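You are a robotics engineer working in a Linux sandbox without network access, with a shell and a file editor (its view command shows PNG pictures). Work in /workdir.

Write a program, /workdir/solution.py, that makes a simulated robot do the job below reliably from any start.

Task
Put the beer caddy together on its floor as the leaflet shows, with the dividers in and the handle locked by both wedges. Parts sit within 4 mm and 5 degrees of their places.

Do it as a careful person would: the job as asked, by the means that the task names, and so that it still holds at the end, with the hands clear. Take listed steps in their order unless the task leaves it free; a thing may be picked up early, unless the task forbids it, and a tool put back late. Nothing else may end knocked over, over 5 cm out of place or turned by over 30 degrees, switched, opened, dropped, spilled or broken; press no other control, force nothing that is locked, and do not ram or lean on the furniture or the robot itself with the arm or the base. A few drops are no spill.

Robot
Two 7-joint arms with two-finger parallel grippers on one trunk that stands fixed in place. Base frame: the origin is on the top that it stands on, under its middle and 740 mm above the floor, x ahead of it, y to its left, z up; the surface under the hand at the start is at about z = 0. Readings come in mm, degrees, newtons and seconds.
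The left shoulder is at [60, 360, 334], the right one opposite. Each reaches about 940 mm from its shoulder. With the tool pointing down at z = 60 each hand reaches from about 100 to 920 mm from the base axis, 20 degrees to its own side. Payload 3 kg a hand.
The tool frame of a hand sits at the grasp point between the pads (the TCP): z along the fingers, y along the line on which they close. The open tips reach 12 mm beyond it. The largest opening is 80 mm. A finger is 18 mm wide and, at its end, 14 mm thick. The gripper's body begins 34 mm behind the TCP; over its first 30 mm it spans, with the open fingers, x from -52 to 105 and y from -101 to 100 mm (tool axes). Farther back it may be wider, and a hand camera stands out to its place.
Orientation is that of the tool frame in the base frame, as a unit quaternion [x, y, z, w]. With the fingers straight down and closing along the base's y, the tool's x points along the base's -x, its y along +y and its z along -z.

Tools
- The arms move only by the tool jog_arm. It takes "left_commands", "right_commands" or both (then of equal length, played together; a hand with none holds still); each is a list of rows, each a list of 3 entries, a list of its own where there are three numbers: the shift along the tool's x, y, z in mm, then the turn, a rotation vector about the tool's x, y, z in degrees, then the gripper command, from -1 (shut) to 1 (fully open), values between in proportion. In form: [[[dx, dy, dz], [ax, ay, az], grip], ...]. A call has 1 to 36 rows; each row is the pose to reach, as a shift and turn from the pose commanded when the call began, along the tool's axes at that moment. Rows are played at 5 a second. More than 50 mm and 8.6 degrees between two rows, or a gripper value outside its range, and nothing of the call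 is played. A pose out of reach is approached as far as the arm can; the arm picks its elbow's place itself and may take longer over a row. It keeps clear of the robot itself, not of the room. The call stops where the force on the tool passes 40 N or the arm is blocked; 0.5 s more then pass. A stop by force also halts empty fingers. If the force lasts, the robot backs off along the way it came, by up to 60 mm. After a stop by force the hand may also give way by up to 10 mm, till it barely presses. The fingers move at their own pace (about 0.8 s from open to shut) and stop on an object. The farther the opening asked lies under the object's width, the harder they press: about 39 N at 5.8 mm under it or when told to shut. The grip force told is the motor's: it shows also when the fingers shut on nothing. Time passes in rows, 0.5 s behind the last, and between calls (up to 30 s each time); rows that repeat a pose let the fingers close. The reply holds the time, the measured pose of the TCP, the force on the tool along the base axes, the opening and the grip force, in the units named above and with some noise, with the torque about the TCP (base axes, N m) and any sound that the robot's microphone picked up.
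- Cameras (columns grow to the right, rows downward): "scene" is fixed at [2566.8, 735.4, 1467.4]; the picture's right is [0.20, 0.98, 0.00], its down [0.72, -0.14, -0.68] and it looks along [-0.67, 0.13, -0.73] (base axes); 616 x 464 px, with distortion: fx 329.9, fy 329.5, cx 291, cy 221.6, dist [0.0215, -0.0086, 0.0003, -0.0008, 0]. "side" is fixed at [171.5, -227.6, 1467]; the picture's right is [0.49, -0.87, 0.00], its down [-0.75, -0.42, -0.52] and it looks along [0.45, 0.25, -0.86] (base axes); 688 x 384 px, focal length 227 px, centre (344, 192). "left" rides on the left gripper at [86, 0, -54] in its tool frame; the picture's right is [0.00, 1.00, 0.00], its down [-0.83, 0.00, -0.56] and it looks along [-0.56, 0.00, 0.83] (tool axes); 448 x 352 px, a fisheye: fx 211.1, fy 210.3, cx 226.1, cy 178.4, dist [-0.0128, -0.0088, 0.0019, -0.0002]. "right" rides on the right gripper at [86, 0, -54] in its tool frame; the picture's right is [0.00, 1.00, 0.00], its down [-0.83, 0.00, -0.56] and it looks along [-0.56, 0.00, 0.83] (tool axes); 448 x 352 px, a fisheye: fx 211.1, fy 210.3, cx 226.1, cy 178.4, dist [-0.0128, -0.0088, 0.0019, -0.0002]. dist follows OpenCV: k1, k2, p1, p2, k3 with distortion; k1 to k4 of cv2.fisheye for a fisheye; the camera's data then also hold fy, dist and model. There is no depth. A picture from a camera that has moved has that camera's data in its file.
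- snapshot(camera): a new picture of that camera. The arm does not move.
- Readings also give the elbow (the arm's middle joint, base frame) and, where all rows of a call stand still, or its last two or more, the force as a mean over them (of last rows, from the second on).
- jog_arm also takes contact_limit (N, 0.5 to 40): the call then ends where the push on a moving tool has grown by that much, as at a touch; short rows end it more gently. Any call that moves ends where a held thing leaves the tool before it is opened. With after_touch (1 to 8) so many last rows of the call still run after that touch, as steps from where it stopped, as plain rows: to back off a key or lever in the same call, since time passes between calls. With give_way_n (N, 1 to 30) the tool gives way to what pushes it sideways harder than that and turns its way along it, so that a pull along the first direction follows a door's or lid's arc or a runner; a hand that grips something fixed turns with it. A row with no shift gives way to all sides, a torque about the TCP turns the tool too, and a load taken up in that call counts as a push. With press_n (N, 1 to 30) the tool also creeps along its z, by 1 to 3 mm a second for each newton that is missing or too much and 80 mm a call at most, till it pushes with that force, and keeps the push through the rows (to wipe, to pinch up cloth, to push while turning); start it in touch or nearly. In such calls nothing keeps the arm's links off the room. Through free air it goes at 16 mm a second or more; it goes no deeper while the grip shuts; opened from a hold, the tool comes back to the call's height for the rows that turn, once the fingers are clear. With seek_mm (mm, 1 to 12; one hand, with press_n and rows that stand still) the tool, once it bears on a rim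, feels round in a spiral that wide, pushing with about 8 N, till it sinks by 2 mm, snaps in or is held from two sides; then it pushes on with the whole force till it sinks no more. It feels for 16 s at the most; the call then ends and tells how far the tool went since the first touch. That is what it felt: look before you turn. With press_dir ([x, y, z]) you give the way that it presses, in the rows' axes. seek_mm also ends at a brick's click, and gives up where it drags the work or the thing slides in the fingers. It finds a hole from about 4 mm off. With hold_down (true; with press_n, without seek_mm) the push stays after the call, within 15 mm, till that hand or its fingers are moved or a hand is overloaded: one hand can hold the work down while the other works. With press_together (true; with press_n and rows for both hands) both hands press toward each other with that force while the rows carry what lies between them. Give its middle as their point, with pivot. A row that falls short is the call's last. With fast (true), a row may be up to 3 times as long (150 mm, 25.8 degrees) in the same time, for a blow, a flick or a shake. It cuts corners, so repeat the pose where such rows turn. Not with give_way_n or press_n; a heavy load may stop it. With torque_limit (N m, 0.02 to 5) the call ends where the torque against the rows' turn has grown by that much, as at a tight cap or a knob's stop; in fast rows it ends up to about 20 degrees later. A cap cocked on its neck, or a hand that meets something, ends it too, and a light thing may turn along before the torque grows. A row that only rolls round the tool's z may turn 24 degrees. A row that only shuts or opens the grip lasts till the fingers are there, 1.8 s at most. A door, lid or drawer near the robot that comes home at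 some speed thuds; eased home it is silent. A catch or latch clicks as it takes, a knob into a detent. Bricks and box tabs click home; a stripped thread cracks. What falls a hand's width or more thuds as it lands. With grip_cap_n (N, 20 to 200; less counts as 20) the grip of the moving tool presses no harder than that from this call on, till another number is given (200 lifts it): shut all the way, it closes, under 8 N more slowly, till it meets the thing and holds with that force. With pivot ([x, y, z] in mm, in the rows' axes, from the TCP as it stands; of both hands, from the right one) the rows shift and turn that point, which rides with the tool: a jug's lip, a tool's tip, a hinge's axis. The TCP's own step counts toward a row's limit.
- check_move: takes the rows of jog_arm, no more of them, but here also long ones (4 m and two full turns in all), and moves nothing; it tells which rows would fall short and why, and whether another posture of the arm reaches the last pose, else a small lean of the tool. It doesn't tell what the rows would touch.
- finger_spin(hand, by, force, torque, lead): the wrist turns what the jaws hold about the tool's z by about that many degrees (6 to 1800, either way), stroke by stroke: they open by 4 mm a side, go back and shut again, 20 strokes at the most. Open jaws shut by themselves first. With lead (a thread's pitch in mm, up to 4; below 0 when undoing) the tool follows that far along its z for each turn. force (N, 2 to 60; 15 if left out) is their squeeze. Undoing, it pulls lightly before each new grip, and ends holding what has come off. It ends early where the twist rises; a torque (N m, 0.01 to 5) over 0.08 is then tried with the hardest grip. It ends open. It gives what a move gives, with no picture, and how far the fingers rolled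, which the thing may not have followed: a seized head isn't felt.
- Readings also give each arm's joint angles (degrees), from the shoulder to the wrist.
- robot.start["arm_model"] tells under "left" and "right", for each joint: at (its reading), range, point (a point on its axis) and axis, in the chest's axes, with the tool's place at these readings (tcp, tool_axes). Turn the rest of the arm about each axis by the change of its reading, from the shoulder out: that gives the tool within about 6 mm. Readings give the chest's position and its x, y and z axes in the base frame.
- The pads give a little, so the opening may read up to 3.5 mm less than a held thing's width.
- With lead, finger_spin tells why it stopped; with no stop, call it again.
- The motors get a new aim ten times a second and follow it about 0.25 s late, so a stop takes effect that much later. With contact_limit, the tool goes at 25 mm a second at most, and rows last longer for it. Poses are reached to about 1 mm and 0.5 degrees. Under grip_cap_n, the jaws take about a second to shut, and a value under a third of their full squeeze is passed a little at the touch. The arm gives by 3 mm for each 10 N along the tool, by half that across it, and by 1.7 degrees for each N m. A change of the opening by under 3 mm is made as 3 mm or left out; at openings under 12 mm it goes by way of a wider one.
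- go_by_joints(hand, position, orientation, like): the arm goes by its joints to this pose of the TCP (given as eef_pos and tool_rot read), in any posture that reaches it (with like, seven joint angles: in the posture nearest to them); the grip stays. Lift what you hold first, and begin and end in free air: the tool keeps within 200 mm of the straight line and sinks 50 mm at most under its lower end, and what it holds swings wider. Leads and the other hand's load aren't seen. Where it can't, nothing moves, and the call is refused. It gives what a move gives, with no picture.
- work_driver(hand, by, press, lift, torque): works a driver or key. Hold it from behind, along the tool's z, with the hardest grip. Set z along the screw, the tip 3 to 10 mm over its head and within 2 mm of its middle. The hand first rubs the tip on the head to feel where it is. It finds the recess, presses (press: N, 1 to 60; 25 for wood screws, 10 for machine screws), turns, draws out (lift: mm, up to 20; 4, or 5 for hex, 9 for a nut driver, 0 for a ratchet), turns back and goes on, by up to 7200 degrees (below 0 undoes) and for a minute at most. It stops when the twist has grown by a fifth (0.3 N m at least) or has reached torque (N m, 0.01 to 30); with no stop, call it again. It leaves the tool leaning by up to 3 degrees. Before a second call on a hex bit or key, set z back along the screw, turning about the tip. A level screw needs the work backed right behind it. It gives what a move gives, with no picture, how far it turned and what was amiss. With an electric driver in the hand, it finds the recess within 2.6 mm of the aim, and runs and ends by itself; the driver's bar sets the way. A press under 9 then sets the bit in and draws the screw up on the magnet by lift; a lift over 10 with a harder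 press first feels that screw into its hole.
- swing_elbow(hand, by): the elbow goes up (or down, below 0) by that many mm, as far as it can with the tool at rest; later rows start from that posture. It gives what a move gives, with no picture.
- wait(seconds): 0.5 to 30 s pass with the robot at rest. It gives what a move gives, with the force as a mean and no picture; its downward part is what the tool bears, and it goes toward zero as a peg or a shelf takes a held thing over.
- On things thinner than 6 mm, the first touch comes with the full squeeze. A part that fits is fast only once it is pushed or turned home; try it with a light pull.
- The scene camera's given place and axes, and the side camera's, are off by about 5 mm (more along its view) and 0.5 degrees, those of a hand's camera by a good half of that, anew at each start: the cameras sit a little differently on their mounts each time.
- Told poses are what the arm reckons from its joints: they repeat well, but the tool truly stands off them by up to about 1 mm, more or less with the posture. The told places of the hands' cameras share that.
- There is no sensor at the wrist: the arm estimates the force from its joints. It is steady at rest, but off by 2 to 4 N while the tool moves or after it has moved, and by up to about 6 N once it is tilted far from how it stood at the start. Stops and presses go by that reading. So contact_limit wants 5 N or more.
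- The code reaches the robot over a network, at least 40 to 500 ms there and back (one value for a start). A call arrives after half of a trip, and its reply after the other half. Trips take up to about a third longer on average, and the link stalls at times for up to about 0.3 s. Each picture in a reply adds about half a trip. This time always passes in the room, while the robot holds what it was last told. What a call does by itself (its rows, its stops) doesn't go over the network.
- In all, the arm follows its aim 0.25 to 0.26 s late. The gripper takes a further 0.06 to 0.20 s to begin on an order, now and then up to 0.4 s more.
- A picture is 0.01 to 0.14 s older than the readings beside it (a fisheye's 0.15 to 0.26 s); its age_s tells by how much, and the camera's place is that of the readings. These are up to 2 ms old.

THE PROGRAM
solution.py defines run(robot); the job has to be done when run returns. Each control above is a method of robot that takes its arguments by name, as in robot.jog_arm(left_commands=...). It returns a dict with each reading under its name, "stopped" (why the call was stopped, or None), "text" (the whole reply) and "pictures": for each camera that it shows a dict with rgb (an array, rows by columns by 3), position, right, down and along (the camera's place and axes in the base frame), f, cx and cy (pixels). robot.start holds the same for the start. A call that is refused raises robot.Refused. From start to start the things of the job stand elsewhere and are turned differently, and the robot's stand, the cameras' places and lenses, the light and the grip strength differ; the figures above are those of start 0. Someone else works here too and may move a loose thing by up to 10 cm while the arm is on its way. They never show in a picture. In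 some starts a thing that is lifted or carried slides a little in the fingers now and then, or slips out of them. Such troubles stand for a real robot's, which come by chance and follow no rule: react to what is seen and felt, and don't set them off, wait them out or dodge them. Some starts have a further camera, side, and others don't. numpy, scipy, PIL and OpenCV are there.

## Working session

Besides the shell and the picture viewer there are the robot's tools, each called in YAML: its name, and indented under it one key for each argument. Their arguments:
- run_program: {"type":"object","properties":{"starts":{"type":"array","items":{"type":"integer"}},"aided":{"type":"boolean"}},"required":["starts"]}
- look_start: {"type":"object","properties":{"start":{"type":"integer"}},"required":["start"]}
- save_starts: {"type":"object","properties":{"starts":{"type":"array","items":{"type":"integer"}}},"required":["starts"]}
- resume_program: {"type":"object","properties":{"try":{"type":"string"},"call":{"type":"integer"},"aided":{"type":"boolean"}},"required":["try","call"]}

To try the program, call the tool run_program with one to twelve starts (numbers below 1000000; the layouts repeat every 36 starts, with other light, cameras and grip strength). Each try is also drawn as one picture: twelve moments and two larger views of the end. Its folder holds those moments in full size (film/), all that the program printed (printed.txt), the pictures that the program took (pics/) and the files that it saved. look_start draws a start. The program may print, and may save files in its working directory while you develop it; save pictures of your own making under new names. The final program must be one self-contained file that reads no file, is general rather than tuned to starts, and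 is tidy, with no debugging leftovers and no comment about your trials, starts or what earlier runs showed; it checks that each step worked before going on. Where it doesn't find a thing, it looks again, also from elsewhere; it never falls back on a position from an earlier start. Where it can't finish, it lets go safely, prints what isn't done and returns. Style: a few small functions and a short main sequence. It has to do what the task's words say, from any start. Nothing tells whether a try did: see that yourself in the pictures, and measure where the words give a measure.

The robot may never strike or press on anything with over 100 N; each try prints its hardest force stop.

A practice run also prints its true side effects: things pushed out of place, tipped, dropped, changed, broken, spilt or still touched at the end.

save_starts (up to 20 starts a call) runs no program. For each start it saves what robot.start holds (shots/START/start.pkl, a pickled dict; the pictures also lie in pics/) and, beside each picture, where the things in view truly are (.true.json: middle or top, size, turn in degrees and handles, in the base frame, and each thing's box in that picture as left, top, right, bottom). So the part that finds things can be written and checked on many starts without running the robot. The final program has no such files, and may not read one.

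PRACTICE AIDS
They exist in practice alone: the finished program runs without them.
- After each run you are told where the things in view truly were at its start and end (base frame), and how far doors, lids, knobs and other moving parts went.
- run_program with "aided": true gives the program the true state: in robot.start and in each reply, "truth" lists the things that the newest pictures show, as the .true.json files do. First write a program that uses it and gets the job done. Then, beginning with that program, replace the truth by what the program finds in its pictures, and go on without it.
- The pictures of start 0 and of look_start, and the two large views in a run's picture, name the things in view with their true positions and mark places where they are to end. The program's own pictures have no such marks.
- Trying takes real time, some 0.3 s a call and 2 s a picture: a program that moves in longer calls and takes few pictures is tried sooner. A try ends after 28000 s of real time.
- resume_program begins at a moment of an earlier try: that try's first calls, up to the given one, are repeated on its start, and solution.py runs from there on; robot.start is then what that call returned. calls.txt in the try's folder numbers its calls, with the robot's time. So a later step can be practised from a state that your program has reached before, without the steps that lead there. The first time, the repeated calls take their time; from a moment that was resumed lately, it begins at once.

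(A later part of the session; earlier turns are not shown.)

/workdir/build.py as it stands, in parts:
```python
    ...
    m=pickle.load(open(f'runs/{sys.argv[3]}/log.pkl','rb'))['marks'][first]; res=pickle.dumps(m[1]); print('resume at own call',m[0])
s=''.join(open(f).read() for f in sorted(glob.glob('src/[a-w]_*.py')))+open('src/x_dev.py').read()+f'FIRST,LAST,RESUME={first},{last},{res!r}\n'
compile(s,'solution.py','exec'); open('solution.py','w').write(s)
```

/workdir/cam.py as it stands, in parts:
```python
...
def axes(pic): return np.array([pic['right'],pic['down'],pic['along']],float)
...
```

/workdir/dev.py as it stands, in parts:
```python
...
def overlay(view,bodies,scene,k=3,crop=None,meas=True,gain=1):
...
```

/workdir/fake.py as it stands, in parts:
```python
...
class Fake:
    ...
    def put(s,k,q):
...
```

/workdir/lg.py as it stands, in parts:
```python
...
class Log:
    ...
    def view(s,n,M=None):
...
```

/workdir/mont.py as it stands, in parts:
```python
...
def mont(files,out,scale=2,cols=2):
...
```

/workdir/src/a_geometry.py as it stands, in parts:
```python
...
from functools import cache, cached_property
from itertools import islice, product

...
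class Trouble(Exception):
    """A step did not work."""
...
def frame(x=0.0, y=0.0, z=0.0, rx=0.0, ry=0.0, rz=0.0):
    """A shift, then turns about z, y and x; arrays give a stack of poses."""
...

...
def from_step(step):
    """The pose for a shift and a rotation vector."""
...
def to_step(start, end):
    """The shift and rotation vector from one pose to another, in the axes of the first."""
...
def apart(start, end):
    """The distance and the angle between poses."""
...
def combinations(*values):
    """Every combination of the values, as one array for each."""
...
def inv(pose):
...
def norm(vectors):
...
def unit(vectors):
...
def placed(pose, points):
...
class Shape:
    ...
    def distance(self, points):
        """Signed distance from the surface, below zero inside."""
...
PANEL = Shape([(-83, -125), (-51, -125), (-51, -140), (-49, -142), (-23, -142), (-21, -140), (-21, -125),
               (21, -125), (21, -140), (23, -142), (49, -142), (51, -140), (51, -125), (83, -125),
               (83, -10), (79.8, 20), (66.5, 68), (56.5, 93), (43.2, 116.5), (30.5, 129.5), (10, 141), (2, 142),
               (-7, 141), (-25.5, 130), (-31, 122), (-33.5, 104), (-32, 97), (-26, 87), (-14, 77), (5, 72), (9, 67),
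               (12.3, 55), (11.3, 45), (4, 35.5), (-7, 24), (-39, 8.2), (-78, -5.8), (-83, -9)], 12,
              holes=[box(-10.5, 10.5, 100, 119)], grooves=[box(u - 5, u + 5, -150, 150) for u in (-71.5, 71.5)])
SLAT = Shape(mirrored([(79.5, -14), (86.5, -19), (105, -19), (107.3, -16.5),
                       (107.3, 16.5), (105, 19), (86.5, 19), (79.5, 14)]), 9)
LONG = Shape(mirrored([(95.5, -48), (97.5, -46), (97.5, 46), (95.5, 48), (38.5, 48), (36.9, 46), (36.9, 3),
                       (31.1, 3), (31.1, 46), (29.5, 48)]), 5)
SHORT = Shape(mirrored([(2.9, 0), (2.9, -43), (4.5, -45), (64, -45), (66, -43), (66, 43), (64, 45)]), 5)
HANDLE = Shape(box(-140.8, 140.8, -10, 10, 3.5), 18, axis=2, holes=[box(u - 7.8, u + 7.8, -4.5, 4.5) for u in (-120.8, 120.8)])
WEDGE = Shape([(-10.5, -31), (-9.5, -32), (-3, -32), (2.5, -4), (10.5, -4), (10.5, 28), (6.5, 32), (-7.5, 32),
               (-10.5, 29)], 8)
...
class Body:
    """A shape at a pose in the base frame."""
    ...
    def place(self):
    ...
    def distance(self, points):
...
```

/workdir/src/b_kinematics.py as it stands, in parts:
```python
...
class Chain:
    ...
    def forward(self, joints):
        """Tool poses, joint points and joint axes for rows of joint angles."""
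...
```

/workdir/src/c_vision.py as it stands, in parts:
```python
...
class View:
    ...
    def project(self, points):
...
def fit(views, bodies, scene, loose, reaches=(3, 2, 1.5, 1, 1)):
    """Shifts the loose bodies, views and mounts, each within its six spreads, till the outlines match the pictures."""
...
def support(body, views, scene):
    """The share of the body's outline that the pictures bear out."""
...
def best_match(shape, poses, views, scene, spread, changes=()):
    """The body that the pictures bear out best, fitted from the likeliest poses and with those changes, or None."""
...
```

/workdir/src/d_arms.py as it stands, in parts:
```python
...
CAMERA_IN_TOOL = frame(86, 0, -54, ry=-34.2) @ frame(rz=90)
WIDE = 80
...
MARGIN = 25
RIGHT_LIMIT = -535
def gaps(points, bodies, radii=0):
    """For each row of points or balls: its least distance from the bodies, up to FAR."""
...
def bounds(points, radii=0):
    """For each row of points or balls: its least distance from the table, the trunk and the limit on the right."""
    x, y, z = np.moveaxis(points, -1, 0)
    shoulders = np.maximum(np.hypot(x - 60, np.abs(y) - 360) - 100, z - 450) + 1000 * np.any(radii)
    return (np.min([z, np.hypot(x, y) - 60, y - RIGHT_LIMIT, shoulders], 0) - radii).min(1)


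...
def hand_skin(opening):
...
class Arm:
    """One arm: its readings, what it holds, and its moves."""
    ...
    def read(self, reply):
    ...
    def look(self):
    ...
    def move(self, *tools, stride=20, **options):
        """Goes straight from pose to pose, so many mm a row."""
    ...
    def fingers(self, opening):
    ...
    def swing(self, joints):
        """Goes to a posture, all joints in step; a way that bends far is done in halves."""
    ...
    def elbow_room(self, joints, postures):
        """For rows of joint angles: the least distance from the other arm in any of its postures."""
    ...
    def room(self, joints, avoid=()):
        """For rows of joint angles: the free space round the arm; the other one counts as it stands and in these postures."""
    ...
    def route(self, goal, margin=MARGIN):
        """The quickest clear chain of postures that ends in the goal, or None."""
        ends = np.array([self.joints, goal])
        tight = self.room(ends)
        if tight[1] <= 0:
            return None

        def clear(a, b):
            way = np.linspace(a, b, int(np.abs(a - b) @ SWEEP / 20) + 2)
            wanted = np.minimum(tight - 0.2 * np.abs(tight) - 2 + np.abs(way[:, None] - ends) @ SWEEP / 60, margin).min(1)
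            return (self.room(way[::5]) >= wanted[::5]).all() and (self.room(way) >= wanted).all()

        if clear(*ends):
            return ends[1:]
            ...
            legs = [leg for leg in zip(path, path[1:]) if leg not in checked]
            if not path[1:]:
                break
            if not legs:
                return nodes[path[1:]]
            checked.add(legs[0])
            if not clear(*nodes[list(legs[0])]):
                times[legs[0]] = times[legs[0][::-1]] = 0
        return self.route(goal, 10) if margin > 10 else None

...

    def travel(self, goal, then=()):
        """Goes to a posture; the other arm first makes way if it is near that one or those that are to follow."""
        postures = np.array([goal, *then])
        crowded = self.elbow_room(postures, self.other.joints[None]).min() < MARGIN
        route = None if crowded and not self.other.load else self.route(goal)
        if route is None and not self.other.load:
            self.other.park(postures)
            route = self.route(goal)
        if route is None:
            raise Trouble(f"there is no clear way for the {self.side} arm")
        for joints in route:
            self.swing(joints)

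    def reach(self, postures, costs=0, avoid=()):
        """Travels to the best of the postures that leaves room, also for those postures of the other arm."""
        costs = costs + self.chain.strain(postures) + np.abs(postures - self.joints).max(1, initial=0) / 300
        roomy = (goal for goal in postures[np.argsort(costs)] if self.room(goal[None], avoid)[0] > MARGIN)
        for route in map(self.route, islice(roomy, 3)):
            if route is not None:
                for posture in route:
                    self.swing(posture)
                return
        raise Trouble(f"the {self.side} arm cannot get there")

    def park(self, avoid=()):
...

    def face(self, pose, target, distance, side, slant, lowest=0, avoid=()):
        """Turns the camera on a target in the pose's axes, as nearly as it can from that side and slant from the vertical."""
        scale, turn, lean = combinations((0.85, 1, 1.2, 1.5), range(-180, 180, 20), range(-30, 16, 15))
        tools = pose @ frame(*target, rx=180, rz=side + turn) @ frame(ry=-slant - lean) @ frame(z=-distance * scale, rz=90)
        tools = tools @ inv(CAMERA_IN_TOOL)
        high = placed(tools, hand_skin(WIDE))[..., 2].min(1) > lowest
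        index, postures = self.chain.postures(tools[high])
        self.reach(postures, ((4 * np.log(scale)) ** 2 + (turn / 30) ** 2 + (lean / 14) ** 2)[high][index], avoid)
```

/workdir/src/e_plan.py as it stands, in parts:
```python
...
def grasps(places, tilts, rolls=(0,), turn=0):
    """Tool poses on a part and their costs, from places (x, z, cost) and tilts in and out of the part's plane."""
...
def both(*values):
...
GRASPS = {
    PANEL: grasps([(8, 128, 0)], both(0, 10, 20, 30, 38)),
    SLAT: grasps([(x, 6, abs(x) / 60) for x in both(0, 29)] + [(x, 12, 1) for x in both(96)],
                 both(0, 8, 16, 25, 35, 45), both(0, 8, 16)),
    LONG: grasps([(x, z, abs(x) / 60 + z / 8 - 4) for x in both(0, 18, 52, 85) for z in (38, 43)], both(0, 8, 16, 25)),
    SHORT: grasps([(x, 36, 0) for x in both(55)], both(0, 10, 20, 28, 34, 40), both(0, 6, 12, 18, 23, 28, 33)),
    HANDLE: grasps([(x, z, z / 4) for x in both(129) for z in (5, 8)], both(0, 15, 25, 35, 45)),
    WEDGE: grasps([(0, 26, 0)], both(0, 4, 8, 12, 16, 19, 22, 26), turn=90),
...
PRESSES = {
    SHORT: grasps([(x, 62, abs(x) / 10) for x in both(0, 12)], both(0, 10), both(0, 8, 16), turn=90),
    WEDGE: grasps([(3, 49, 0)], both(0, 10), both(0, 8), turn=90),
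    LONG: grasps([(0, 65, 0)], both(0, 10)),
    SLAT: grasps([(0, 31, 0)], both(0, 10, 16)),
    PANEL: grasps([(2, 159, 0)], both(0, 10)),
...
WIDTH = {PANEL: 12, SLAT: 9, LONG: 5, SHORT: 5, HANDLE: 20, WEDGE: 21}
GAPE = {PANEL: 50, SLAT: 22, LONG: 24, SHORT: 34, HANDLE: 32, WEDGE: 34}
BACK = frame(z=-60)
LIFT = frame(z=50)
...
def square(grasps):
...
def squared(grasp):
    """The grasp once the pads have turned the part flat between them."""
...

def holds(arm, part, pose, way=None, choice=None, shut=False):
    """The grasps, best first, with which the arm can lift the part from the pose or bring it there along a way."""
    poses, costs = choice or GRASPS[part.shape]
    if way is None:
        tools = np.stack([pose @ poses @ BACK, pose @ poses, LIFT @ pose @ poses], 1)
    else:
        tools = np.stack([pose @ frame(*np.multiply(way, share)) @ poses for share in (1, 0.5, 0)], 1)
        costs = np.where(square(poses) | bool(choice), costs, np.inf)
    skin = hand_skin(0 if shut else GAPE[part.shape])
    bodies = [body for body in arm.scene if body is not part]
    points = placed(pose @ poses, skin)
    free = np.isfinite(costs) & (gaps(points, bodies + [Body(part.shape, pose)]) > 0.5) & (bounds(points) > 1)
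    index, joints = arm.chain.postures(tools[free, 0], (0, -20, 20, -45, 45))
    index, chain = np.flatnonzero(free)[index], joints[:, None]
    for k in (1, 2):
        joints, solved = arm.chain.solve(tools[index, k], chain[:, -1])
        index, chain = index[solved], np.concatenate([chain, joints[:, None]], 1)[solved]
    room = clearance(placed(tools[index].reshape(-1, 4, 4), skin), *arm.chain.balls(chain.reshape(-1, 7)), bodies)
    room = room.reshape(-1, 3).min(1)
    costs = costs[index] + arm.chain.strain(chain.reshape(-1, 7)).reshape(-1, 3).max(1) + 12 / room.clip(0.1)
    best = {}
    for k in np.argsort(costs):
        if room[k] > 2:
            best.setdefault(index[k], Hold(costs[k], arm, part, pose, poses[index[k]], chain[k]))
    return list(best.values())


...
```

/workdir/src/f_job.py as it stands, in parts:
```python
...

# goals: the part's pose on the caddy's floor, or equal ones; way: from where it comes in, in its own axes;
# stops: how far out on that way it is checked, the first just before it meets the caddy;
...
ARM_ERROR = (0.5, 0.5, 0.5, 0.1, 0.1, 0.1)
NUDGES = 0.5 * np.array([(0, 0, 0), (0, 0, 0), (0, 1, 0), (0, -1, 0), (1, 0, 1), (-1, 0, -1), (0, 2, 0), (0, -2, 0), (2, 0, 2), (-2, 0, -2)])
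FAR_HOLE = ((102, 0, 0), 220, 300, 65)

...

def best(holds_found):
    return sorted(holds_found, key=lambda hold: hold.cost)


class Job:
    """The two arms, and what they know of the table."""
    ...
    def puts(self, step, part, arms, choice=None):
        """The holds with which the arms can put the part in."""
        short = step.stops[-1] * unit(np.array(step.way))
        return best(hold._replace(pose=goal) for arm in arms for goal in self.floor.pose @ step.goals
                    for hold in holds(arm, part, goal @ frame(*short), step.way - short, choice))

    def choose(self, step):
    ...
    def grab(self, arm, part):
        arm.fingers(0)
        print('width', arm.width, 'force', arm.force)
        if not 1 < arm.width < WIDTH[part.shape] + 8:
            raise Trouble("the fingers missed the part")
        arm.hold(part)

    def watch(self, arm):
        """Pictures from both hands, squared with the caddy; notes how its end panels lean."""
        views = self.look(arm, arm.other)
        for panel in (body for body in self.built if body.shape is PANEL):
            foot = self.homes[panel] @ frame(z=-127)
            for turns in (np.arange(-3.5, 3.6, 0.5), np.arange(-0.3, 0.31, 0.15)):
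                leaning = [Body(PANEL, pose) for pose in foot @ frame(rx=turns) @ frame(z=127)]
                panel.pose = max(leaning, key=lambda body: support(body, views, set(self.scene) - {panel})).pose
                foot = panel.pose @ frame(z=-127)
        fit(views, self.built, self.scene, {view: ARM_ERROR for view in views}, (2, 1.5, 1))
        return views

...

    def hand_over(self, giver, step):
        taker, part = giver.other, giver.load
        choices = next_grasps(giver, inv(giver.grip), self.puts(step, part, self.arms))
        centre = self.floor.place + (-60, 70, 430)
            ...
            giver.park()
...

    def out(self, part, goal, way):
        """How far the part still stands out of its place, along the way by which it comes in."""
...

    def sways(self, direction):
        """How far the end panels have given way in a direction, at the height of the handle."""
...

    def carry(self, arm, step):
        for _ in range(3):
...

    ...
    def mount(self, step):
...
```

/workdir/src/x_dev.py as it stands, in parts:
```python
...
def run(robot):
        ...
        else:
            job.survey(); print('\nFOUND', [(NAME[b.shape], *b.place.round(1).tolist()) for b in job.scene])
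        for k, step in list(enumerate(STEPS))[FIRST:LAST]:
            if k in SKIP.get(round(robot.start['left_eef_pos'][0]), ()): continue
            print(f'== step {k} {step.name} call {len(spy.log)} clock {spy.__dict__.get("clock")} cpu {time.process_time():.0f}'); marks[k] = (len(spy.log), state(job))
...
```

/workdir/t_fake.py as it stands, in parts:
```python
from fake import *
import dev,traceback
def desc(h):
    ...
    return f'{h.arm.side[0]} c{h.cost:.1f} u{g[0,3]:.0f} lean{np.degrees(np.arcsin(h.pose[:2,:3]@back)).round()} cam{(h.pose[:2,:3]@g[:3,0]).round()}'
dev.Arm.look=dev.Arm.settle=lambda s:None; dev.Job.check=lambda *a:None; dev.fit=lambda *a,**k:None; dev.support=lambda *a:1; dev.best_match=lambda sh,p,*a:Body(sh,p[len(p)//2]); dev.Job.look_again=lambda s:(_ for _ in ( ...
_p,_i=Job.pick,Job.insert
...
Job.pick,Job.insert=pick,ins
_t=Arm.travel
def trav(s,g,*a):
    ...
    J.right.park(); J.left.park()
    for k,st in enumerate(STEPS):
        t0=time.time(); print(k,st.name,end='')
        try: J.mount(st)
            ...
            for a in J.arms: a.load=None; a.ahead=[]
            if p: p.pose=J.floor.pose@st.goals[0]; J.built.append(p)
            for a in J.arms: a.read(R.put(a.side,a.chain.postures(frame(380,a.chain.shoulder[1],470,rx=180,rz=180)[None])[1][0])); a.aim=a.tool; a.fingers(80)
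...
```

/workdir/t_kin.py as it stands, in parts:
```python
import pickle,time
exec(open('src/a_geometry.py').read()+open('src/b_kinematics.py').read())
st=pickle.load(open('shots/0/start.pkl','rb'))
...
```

View /workdir/tmp/m.png

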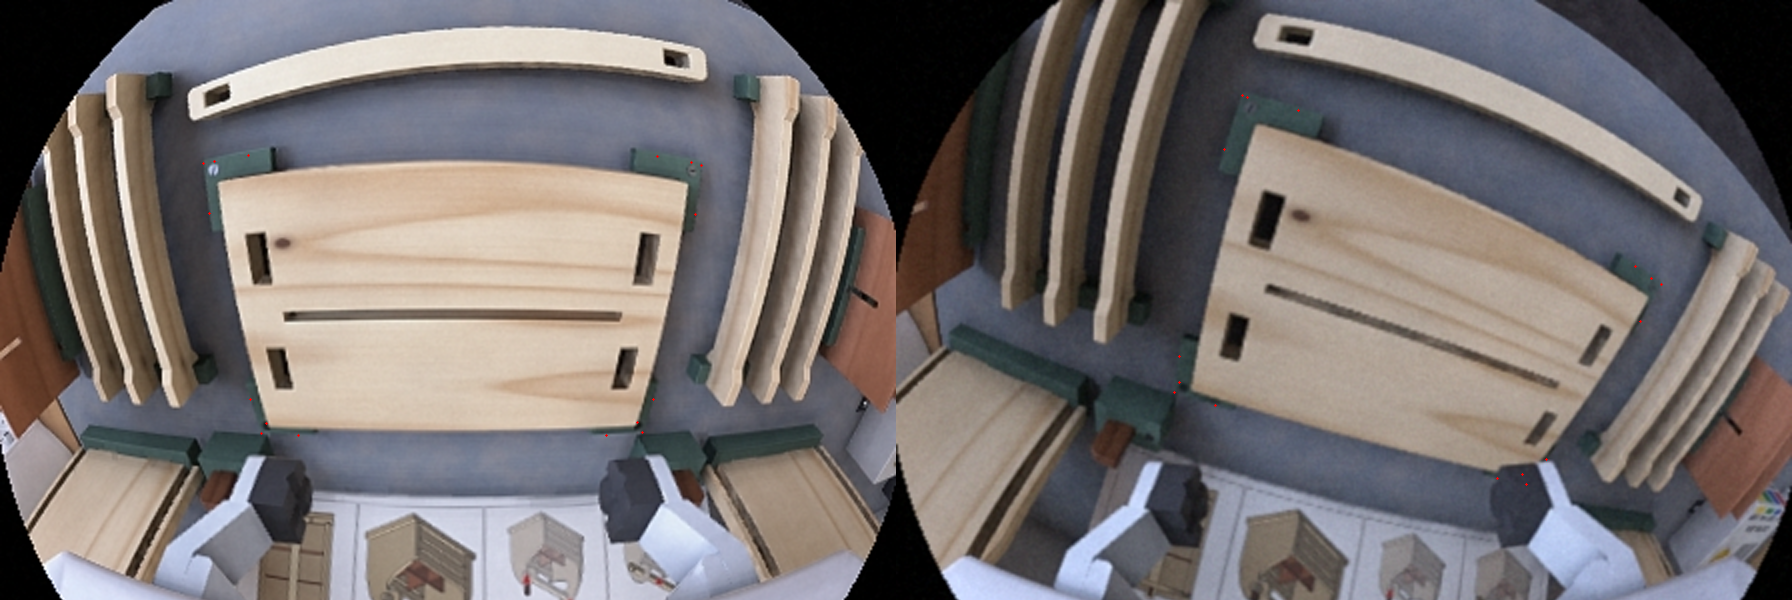

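```bash
cd /workdir; python - <<'EOF'
p='src/e_plan.py'; s=open(p).read()
s=s.replace("HANDLE: grasps([(x, z, z / 4) for x in both(129) for z in (5, 8)], both(0, 15, 25, 35, 45)),",
            "HANDLE: grasps([(x, z, z / 4 + abs(x) / 100) for x in both(0, 129) for z in (6, 10)], both(0, 15, 25, 35, 45)),")
s=s.replace("HANDLE: 32, WEDGE: 34}","HANDLE: 28, WEDGE: 34}")
a=s.index("def holds("); b=s.index("    skin = hand_skin(0 if shut")
s=s[:a]+'''def holds(arm, part, pose, stops=None, choice=None, shut=False):
    """The grasps, best first, with which the arm can lift the part from the pose, or bring it there by way of the stops."""
    poses, costs = choice or GRASPS[part.shape]
    if stops is None:
        tools = np.stack([pose @ poses @ BACK, pose @ poses, LIFT @ pose @ poses], 1)
    else:
        tools = pose @ stops[0] @ from_step(np.outer((0, 0.5, 1), to_step(stops[0], stops[-1]))) @ poses[:, None]
        behind = poses[:, :3, 3] @ stops[0, :3, 3] > 0
        costs = np.where(behind & (square(poses) | bool(choice)), costs, np.inf)
'''+s[b:]
s=s.replace("points = placed(pose @ poses, skin)\n    free = np.isfinite(costs) & (gaps(points, bodies + [Body(part.shape, pose)]) > 0.5) & (bounds(points) > 1)",
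 "points = placed(tools[:, 1 if stops is None else 2], skin)\n    free = np.isfinite(costs) & (np.min([gaps(placed(poses, skin), [Body(part.shape, np.eye(4))]), gaps(points, bodies), bounds(points)], 0) > 0.5)")
open(p,'w').write(s)

p='src/d_arms.py'; s=open(p).read()
s=s.replace("def face(self, pose, target, distance, side, slant,","def face(self, pose, target, distance, sides, slant,").replace("from that side and slant","from one of those sides and that slant")
s=s.replace("        scale, turn, lean = combinations((0.85, 1, 1.2, 1.5), range(-180, 180, 20), range(-30, 16, 15))\n        tools = pose @ frame(*target, rx=180, rz=side + turn)",
"        scale, side, lean = combinations((0.85, 1, 1.2, 1.5), np.min(sides) + np.arange(0, 360, 20), range(-30, 16, 15))\n        turn = np.abs((side[:, None] - sides + 180) % 360 - 180).min(1)\n        tools = pose @ frame(*target, rx=180, rz=side)")
open(p,'w').write(s)

p='src/f_job.py'; s=open(p).read()
a=s.index("# goals: the part"); b=s.index("KIT =")
s=s[:a]+'''# goals: the part's pose on the caddy's floor, or equal ones; stops: the poses on its way in, seen from the goal;
# watch: target, distance, sides and slant for the other hand's camera, in the goal's axes.
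Step = namedtuple("Step", "name shape goals stops watch")
LAY_READY = Step("handle", HANDLE, frame(-25, 178, rz=(0, 180)), frame(z=(50, 0.5)), None)
STEPS = [
    *(Step("end panel", PANEL, [frame(108 * end, 0, 134, rz=90 * end)], frame(z=(55, 20, 9, -0.5)),
           ((0, 8, -84), 240, 90 - 45 * end, 50)) for end in (1, -1)),
    *(Step("slat", SLAT, [frame(0, 71.5 * side, z, rz=90 - 90 * side)], frame(z=(245 - z, 192 - z, 155 - z, 138 - z, -0.5)),
           ((0, 0, 120 - z), 280, -90, 52)) for z in (28, 66, 104) for side in (-1, 1)),
    Step("long divider", LONG, [frame(0, 0, 51)], frame((0, 0, 0, 2, 0), 0, (235, 130, 14, 5.5, -0.5), ry=(0, 0, 2.5, 2.5, 0)),
         ((0, 0, 70), 280, (-90, 90), 45)),
    *(Step("short divider", SHORT, [frame(34 * end, 0, 54, rz=90 * end)], frame(z=(150, 120, 92, 75, 34)),
           ((0, 0, 86), 280, (0, 180), 50)) for end in (1, -1)),
    Step("handle", HANDLE, [frame(0, 0, 243.2)], frame(x=(-280, -259, -236, -48, -20, 0)), ((-114, 0, 0), 200, 300, 65)),
    *(Step("wedge", WEDGE, [frame(124.6 * end, 0, 256, rz=90 - 90 * end)], frame((4, 3, 3, 1.5), 0, (75, 32, 22, 10)),
           ((0, 0, 9), 190, (-40, 40), 65)) for end in (-1, 1)),
]
'''+s[b:]
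s=s.replace('''        short = step.stops[-1] * unit(np.array(step.way))
        return best(hold._replace(pose=goal) for arm in arms for goal in self.floor.pose @ step.goals
                    for hold in holds(arm, part, goal @ frame(*short), step.way - short, choice))
''','''        return best(hold for arm in arms for goal in self.floor.pose @ step.goals for hold in holds(arm, part, goal, step.stops, choice))
''')
a=s.index("    def watch("); b=s.index("    def hand_over(")
s=s[:a]+'''    def settle_on(self, body, poses, views):
        """Gives the body that of the poses which the pictures bear out best."""
        others = set(self.scene) - {body}
        body.pose = max(poses, key=lambda pose: support(Body(body.shape, pose), views, others))

    def watch(self, arm):
        """Pictures from both hands, squared with the caddy; notes how its end panels lean and where its handle lies."""
        views = self.look(arm, arm.other)
        loose = {view: ARM_ERROR for view in views}
        for body, home in self.homes.items():
            if body.shape is PANEL:
                self.settle_on(body, home @ FOOT @ frame(rx=both(*np.arange(0, 5, 0.5))) @ inv(FOOT), views)
                self.settle_on(body, body.pose @ FOOT @ frame(rx=both(0, 0.15, 0.3)) @ inv(FOOT), views)
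            if body.shape is HANDLE:
                self.settle_on(body, home @ frame(x=both(*range(15))), views)
                loose[body] = (1, 0.3, 0.1, 0.05, 0.05, 0.1)
        fit(views, self.built, self.scene, loose, (2, 1.5, 1))
        return views

    def measure(self, arm):
        """Finds out from both cameras how the load lies in the hand; the pads hold it flat."""
        part, views, grasp = arm.load, self.watch(arm), squared(inv(arm.grip))
        expected = part.pose
        part.pose, play = arm.tool @ inv(grasp), (1, 1, 1, *0.05 + np.abs(grasp[:3, 1]))
        fit(views, [part], self.scene, {part: play}, (4, 3, 2, 1.5, 1))
        share = support(part, views, self.scene)
        if share < 0.7:
            x, z, turn = combinations(*[range(-18, 19, 3)] * 3)
            others = set(self.scene) - {part}
            slid = best_match(part.shape, arm.tool @ frame(x, 0, z, ry=turn) @ inv(grasp), views, others, play)
            if slid and support(slid, views, others) > share + 0.12:
                part.pose = slid.pose
            elif share < 0.4:
                raise Trouble("the part in the hand is not to be made out")
        fit(views, self.built + [part], self.scene, {part: play} | {view: ARM_ERROR for view in views}, (1, 1))
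        print('in hand', round(share, 2), to_step(expected, part.pose), 'lean', [to_step(self.homes[b], b.pose)[3].round(1).item() for b in self.built if b.shape is PANEL])
        arm.hold(part)

'''+s[b:]
a=s.index("    def out("); b=s.index("    def carry(")
s=s[:a]+'''    def sways(self):
        """How far the far and the near end panel lean along the caddy, at the height of the handle."""
        return [(panel.pose - home)[:3] @ (0, 0, 109.5, 1) @ self.floor.pose[:3, 0]
                for panel, home in self.homes.items() if panel.shape is PANEL]

    def seat(self, put):
        """The part's goal; that of a wedge moves with the panel and the handle beside it."""
        if put.part.shape is not WEDGE:
            return put.pose
        panel, handle = (to_step(put.pose, body.pose @ inv(home) @ put.pose) for body, home in self.homes.items()
                         if body.distance(put.pose[:3, 3]) < 40)
        return put.pose @ frame((panel[0] + handle[0]) / 2, handle[1])

    def advance(self, put, before, stop, way):
        """Takes the load from one stop to the next; where it catches, it is drawn back and aimed a little aside."""
        arm, part = put.arm, put.part
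        for nudge in frame(*(NUDGES * (1 - np.abs(way))).T):
            line = self.seat(put) @ nudge
            arm.move(line @ before @ inv(arm.grip), stride=3)
            start = arm.aim
            free = arm.move(line @ stop @ inv(arm.grip), stride=max(2, apart(before, stop)[0] / 10), contact_limit=8)
            pressed = arm.force
            self.measure(arm)
            lag = short_of(part, self.seat(put) @ stop, way)
            print('stop', stop[:3, 3], 'nudge', nudge[:3, 3], 'free', free, pressed, 'lag', lag.round(1), 'sway', np.array(self.sways()), 'pose', to_step(self.seat(put), part.pose), 'seat', to_step(put.pose, self.seat(put))[:2])
            if lag < 2.5 and np.abs(self.sways()).max(initial=0) < 15:
                return
            arm.move(start, stride=5)
        raise Trouble("the part does not go in")

    def insert(self, put, step):
        arm, part, way = put.arm, put.part, np.round(unit(step.stops[0, :3, 3]))
        arm.grip = inv(put.grasp)
        arm.travel(put.joints[0], put.joints)
        if step is LAY_READY:
            arm.move(put.pose @ step.stops[-1] @ put.grasp, contact_limit=8)
            return self.let_go(put)
        arm.other.face(put.pose, *step.watch, avoid=put.joints)
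        self.measure(arm)
        for before, stop in zip(step.stops, step.stops[1:]):
            if part.shape is HANDLE and apart(before, stop)[0] > 100:
                arm.other.face(put.pose, *FAR_HOLE, avoid=put.joints)
            self.advance(put, before, stop, way)
        if part.shape is HANDLE:
            arm.move(*put.pose @ frame(x=(np.mean(self.sways()), 0)) @ inv(arm.grip), stride=2, contact_limit=8)
            self.measure(arm)
        self.let_go(put)
        if part.shape is not HANDLE and (self.check(put, way) > 3 or part.shape is WEDGE):
            self.press(arm, part, self.seat(put))
            self.check(put, way)
        self.homes[part] = part.pose = self.seat(put)
        self.built.append(part)

    def let_go(self, put):
        arm = put.arm
        arm.fingers(GAPE[put.part.shape])
        arm.move(arm.aim @ BACK if put.part.shape is HANDLE else arm.chain.forward(put.joints[:1])[0][0])
        arm.fingers(WIDE)

    def check(self, put, way):
        """How far short of its place a part has come to rest."""
        part, views, goal = put.part, self.watch(put.arm), self.seat(put)
        self.settle_on(part, goal @ frame(*np.outer(way, np.arange(0, max(short_of(part, goal, way), 0) + 3, 2))), views)
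        fit(views, [part], self.scene, {part: (1,) * 6}, (1.5, 1, 1))
        print('placed', to_step(goal, part.pose), round(support(part, views, self.scene), 2), np.array(self.sways()))
        return short_of(part, goal, way)

    def press(self, arm, part, goal):
        """Pushes a part down with the tips of the shut fingers."""
        found = holds(arm, part, goal, frame(z=(70, 0)), PRESSES[part.shape], shut=True)
        if not found:
            raise Trouble("there is no room to push the part home")
        arm.fingers(0)
        arm.travel(found[0].joints[0], found[0].joints)
        start = arm.aim
        arm.move(frame(z=part.place[2] - goal[2, 3]) @ goal @ found[0].grasp, contact_limit=10)
        arm.move(frame(z=-14) @ goal @ found[0].grasp, stride=2, contact_limit=14)
        print('pressed', arm.force, to_step(goal @ found[0].grasp, arm.tool))
        arm.move(start)
        arm.fingers(WIDE)

'''+s[b:]
s=s.replace('''def best(holds_found):''','''def short_of(part, pose, way):
    """How far any point of the part is still back from a pose, on the way by which it comes in."""
    return ((placed(inv(pose) @ part.pose, part.shape.skin) - part.shape.skin) @ way).max()


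def best(holds_found):''')
s=s.replace("FAR_HOLE = ((102, 0, 0), 220, 300, 65)","FAR_HOLE = ((102, 0, 0), 200, 240, 65)\nFOOT = frame(z=-127)")
s=s.replace("WIDTH[part.shape] + 8","WIDTH[part.shape] + 14")
open(p,'w').write(s)
p='src/x_dev.py'; s=open(p).read()
s=s.replace("for b in job.scene])\n        for k, step","for b in job.scene])\n            job.mount(LAY_READY)\n        for k, step")
open(p,'w').write(s)
s=open('t_fake.py').read()
s=s.replace("dev.Job.check=lambda *a:None","dev.Job.check=lambda *a:0").replace("for k,st in enumerate(STEPS):\n","for k,st in [(-1,LAY_READY)]+list(enumerate(STEPS)):\n        if 'NOSLAT' in os.environ and st.shape is SLAT:\n            p=next(b for b in J.scene if b.shape is SLAT and b not in J.built); p.pose=J.floor.pose@st.goals[0]; J.built.append(p); continue\n").replace("import dev,traceback","import dev,traceback,os").replace("if p: p.pose=J.floor.pose@st.goals[0]; J.built.append(p)","if p and k>=0: J.homes[p]=p.pose=J.floor.pose@st.goals[0]; J.built.append(p)")
s=s.replace("_t=Arm.travel","""_f=Arm.face
def face(s,pose,target,*a,**k):
    _f(s,pose,target,*a,**k); d=(s.tool@CAMERA_IN_TOOL)[:3,3]-pose[:3]@(*target,1); print(f'eye {norm(d):.0f} az{np.degrees(np.arctan2(d[1],d[0])):.0f} sl{np.degrees(np.arccos(unit(d)[2])):.0f}',end=' | ')
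Arm.face=face
_t=Arm.travel""")
open('t_fake.py','w').write(s)
EOF
cat > f2.sh <<'EOF'
#!/bin/bash
(timeout 560 python t_fake.py $1 > tmp/fa.txt 2>&1 &  timeout 560 python t_fake.py $2 > tmp/fb.txt 2>&1; wait); cat tmp/fa.txt tmp/fb.txt | sed 's/\.\([] ]\)/\1/g; s/  */ /g' | cut -c1-200
EOF
chmod +x f2.sh; NOSLAT=1 ./f2.sh 8 26
```

```text
===== 8
-1 handle pick [566 -51] l c12.6 u0 lean[-0 -0] cam[-1 0] | put l c1.6 u0 lean[0 0] cam[-1 0] | 4s robot 21
0 end panel pick [ 850 -300] r c0.7 u8 lean[-10 -0] cam[-1 0] | put r c0.3 u8 lean[ -0 -10] cam[-0 -1] | eye 288 az115 sl50 | 1s robot 48
1 end panel pick [ 270 -300] l c0.8 u8 lean[10 -0] cam[-1 0] | put l c0.2 u8 lean[ 0 -10] cam[-0 1] | eye 360 az-35 sl65 | 7s robot 79
8 long divider pick [ 225 -120] l c6.0 u18 lean[-0 -8] cam[-0 1] | put l c2.2 u18 lean[8 0] cam[-1 -0] | eye 336 az-90 sl60 | 9s robot 114
9 short divider pick [ 875 -130] r c8.6 u55 lean[ -6 -20] cam[ 0 -1] | put r c3.6 u-55 lean[ -0 -20] cam[-0 -1] | eye 280 az90 sl50 | 5s robot 151
10 short divider pick [ 921 -130] r c15.9 u55 lean[-23 -34] cam[-0 1] | put r c3.3 u-55 lean[-0 34] cam[ 0 -1] | eye 420 az70 sl65 | 5s robot 190
11 handleTROUBLE no handle can be gripped

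 TROUBLE again ['<lambda>', '<genexpr>']
1s robot 192
12 wedge pick [ 390 -285] l c3.7 u0 lean[-0 -4] cam[0 1] | put l c3.0 u0 lean[-0 -4] cam[0 1] | eye 285 az-120 sl65 | 8s robot 232
13 wedge pick [ 730 -285] r c4.1 u0 lean[ 0 -0] cam[-0 -1] | put r c2.9 u0 lean[ 0 -0] cam[ 0 -1] | eye 190 az80 sl80 | 2s robot 272
===== 26
-1 handle pick [580 -73] r c10.9 u129 lean[0 0] cam[ 1 -0] | put r c1.6 u-129 lean[ 0 -0] cam[ 1 -0] | 3s robot 22
0 end panel pick [ 850 -350] r c0.7 u8 lean[-10 -0] cam[-1 0] | put r c0.3 u8 lean[ -0 -10] cam[-0 -1] | eye 288 az115 sl50 | 1s robot 53
1 end panel pick [ 270 -350] l c1.0 u8 lean[10 -0] cam[-1 0] | put l c0.2 u8 lean[ 0 -10] cam[-0 1] | TROUBLE the right arm cannot get there

 TROUBLE the right arm cannot get there ['carry', 'ins', 'insert', 'face', 'face', 'reach']
17s robot 70
8 long divider pick [ 225 -170] l c8.7 u52 lean[-0 8] cam[-0 1] | put l c3.7 u-52 lean[ 8 -0] cam[ 1 -0] | eye 336 az-50 sl60 | 18s robot 108
9 short divider pick [ 875 -180] r c8.0 u55 lean[ -6 -20] cam[-0 1] | put r c3.6 u-55 lean[ -0 -20] cam[0 1] | eye 280 az90 sl50 | 6s robot 149
10 short divider pick [ 921 -180] r c15.6 u55 lean[-21 -40] cam[-0 1] | put r c2.8 u-55 lean[ 0 40] cam[ 0 -1] | eye 420 az50 sl65 | 4s robot 187
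11 handleTROUBLE no handle can be gripped

 TROUBLE again ['<lambda>', '<genexpr>']
1s robot 189
12 wedge pick [ 390 -335] l c3.8 u0 lean[-0 -4] cam[0 1] | put l c3.0 u0 lean[-0 -4] cam[0 1] | eye 285 az-120 sl65 | 7s robot 228
13 wedge pick [ 730 -335] r c6.3 u0 lean[-0 -4] cam[0 1] | put r c3.1 u-0 lean[ 0 -4] cam[-0 1] | eye 285 az80 sl65 | 2s robot 276
```

```bash
cd /workdir; cat > t_pole.py <<'EOF'
from lg import *
from scipy.optimize import least_squares
L=Log('014_start1'); v=L.view(345)
b=least_squares(lambda p:v.project(np.r_[p,0])-(155,264),[0,0]).x; print('base',b, 'rim',least_squares(lambda p:v.project(np.r_[p,0])-(170,266),[0,0]).x)
r=least_squares(lambda p:v.project(np.r_[p[0],b[1],p[1]])-(135,14),[0,500]).x; print('top',r)
im=np.ascontiguousarray(overlay(v,[],[],k=2))
for z in range(0,800,50):
    for x in (0,60): cv2.circle(im,tuple(((v.project(np.array((x,0,z)))+.5)*2).astype(int).tolist()),2,(0,0,255),-1)
ims=[im]
for n in (0,):
    s=cv2.imread(f'shots/{n}/pics/000_side.png'); ims.append(cv2.resize(s,None,fx=704/384,fy=704/384)[:,:896])
mont(ims,'tmp/m.png',0.9,2)
EOF
python t_pole.py
```

```text
base [-16.75   6.14] rim [24.19 48.97]
top [-180.3   967.72]
```

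View /workdir/tmp/m.png

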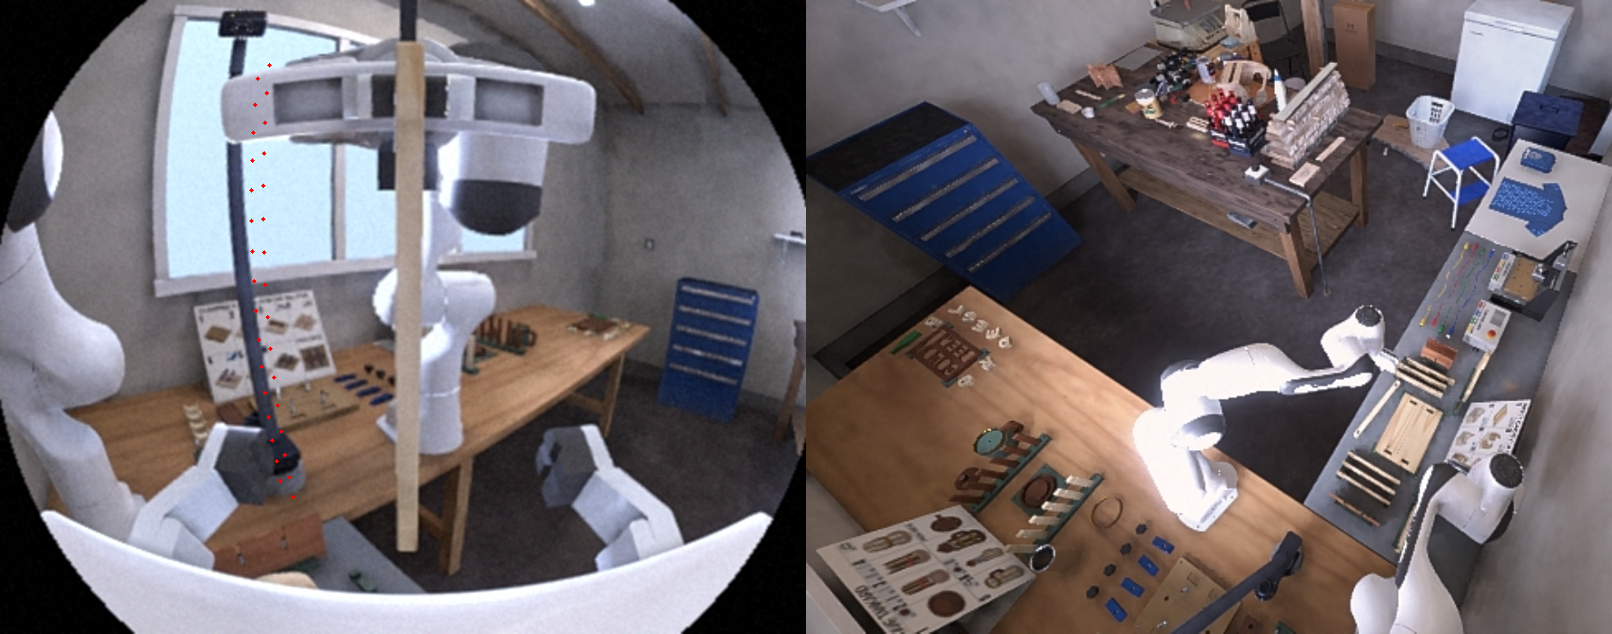

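```bash
cd /workdir; python - <<'EOF'
p='src/d_arms.py'; s=open(p).read()
s=s.replace("np.hypot(x, y) - 60, y - RIGHT_LIMIT","np.hypot(x + z / 6, y) - 55, y - RIGHT_LIMIT")
a=s.index("        roomy = (goal"); b=s.index("        raise Trouble(f\"the {self.side} arm cannot get there")
s=s[:a]+'''        failed = []
        for goal in postures[np.argsort(costs)]:
            if all(np.abs(goal - other).max() > 30 for other in failed) and self.room(goal[None], avoid)[0] > MARGIN:
                if self.go(goal):
                    return
                failed.append(goal)
'''+s[b:]
a=s.index("    def travel("); b=s.index("    def reach(")
s=s[:a]+'''    def go(self, goal):
        """Goes to a posture; False if there is no clear way."""
        route = self.route(goal)
        for joints in route:
            self.swing(joints)
        return len(route) > 0

    def travel(self, goal, then=()):
        """Goes to a posture; the other arm first makes way if it is near that one or those that are to follow."""
        postures = np.array([goal, *then])
        crowded = self.elbow_room(np.r_[postures, np.linspace(self.joints, goal, 6)[1:]], self.other.joints[None]).min() < MARGIN
        if crowded and not self.other.load or not self.go(goal):
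            if not self.other.load:
                self.other.park(postures)
            if not self.go(goal):
                raise Trouble(f"there is no clear way for the {self.side} arm")

'''+s[b:]
s=s.replace("that ends in the goal, or None.","that ends in the goal; empty if there is none.").replace("        if tight[1] <= 0:\n            return None","        if tight[1] <= 0:\n            return []").replace("if margin > 10 else None","if margin > 10 else []")
open(p,'w').write(s)
p='src/a_geometry.py'; s=open(p).read(); s=s.replace("import islice, product","import product"); open(p,'w').write(s)
EOF
NOSLAT=1 ./f2.sh 8 26
```

```text
===== 8
-1 handle pick [566 -51] l c12.6 u0 lean[-0 -0] cam[-1 0] | put l c1.6 u0 lean[0 0] cam[-1 0] | 4s robot 21
0 end panel pick [ 850 -300] r c0.7 u8 lean[-10 -0] cam[-1 0] | put r c0.3 u8 lean[ -0 -10] cam[-0 -1] | eye 288 az115 sl50 | 1s robot 48
1 end panel pick [ 270 -300] l c0.8 u8 lean[10 -0] cam[-1 0] | put l c0.2 u8 lean[ 0 -10] cam[-0 1] | eye 360 az-35 sl65 | 7s robot 79
8 long divider pick [ 225 -120] l c5.8 u18 lean[-0 -8] cam[-0 1] | put l c2.2 u18 lean[8 0] cam[-1 -0] | eye 336 az-90 sl60 | 12s robot 115
9 short divider pick [ 875 -130] r c8.6 u55 lean[ -6 -20] cam[ 0 -1] | put r c3.6 u-55 lean[ -0 -20] cam[-0 -1] | eye 280 az90 sl50 | 5s robot 152
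10 short divider pick [ 921 -130] r c15.9 u55 lean[-23 -34] cam[-0 1] | put r c3.3 u-55 lean[-0 34] cam[ 0 -1] | eye 420 az70 sl65 | 4s robot 191
11 handle pick [535 13] l c11.4 u-129 lean[-0 0] cam[1 0] | put l c2.4 u-129 lean[0 0] cam[1 0] | eye 240 az-40 sl65 | eye 200 az-100 sl65 | 3s robot 234
12 wedge pick [ 390 -285] l c3.7 u0 lean[-0 -4] cam[0 1] | put l c3.0 u0 lean[-0 -4] cam[0 1] | eye 285 az-120 sl65 | 3s robot 273
13 wedge pick [ 730 -285] r c4.1 u0 lean[ 0 -0] cam[-0 -1] | put r c2.9 u0 lean[ 0 -0] cam[ 0 -1] | eye 190 az80 sl80 | 1s robot 311
===== 26
-1 handle pick [580 -73] r c10.9 u129 lean[0 0] cam[ 1 -0] | put r c1.6 u-129 lean[ 0 -0] cam[ 1 -0] | 3s robot 22
0 end panel pick [ 850 -350] r c0.7 u8 lean[-10 -0] cam[-1 0] | put r c0.3 u8 lean[ -0 -10] cam[-0 -1] | eye 288 az115 sl50 | 1s robot 53
1 end panel pick [ 270 -350] l c1.0 u8 lean[10 -0] cam[-1 0] | put l c0.2 u8 lean[ 0 -10] cam[-0 1] | TROUBLE the right arm cannot get there

 TROUBLE the right arm cannot get there ['carry', 'ins', 'insert', 'face', 'face', 'reach']
20s robot 70
8 long divider pick [ 225 -170] l c8.6 u52 lean[-0 8] cam[-0 1] | put l c3.7 u-52 lean[ 8 -0] cam[ 1 -0] | 
 room [37.3 4.5] 94 [[ 69 22 4 121 1 29 -18]
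 [ 28 46 40 57 -21 89 -119]] [[ 225 -222 145]
 [ 508 -215 338]] other [ 453 -360 819]
TROUBLE there is no clear way for the left arm

 TROUBLE there is no clear way for the left arm ['carry', 'ins', 'insert', 'trav', 'travel']
25s robot 83
9 short divider pick [ 875 -180] r c8.0 u55 lean[ -6 -20] cam[-0 1] | put r c3.6 u-55 lean[ -0 -20] cam[0 1] | eye 280 az90 sl50 | 5s robot 118
10 short divider pick [ 921 -180] r c15.6 u55 lean[-21 -40] cam[-0 1] | put r c2.8 u-55 lean[ 0 40] cam[ 0 -1] | eye 420 az50 sl65 | 4s robot 156
11 handleTROUBLE no handle can be gripped

 TROUBLE again ['<lambda>', '<genexpr>']
0s robot 157
12 wedge pick [ 390 -335] l c3.8 u0 lean[-0 -4] cam[0 1] | put l c3.0 u0 lean[-0 -4] cam[0 1] | eye 285 az-120 sl65 | 2s robot 197
13 wedge pick [ 730 -335] r c6.3 u0 lean[-0 -4] cam[0 1] | put r c3.1 u-0 lean[ 0 -4] cam[-0 1] | eye 285 az80 sl65 | 1s robot 244
```

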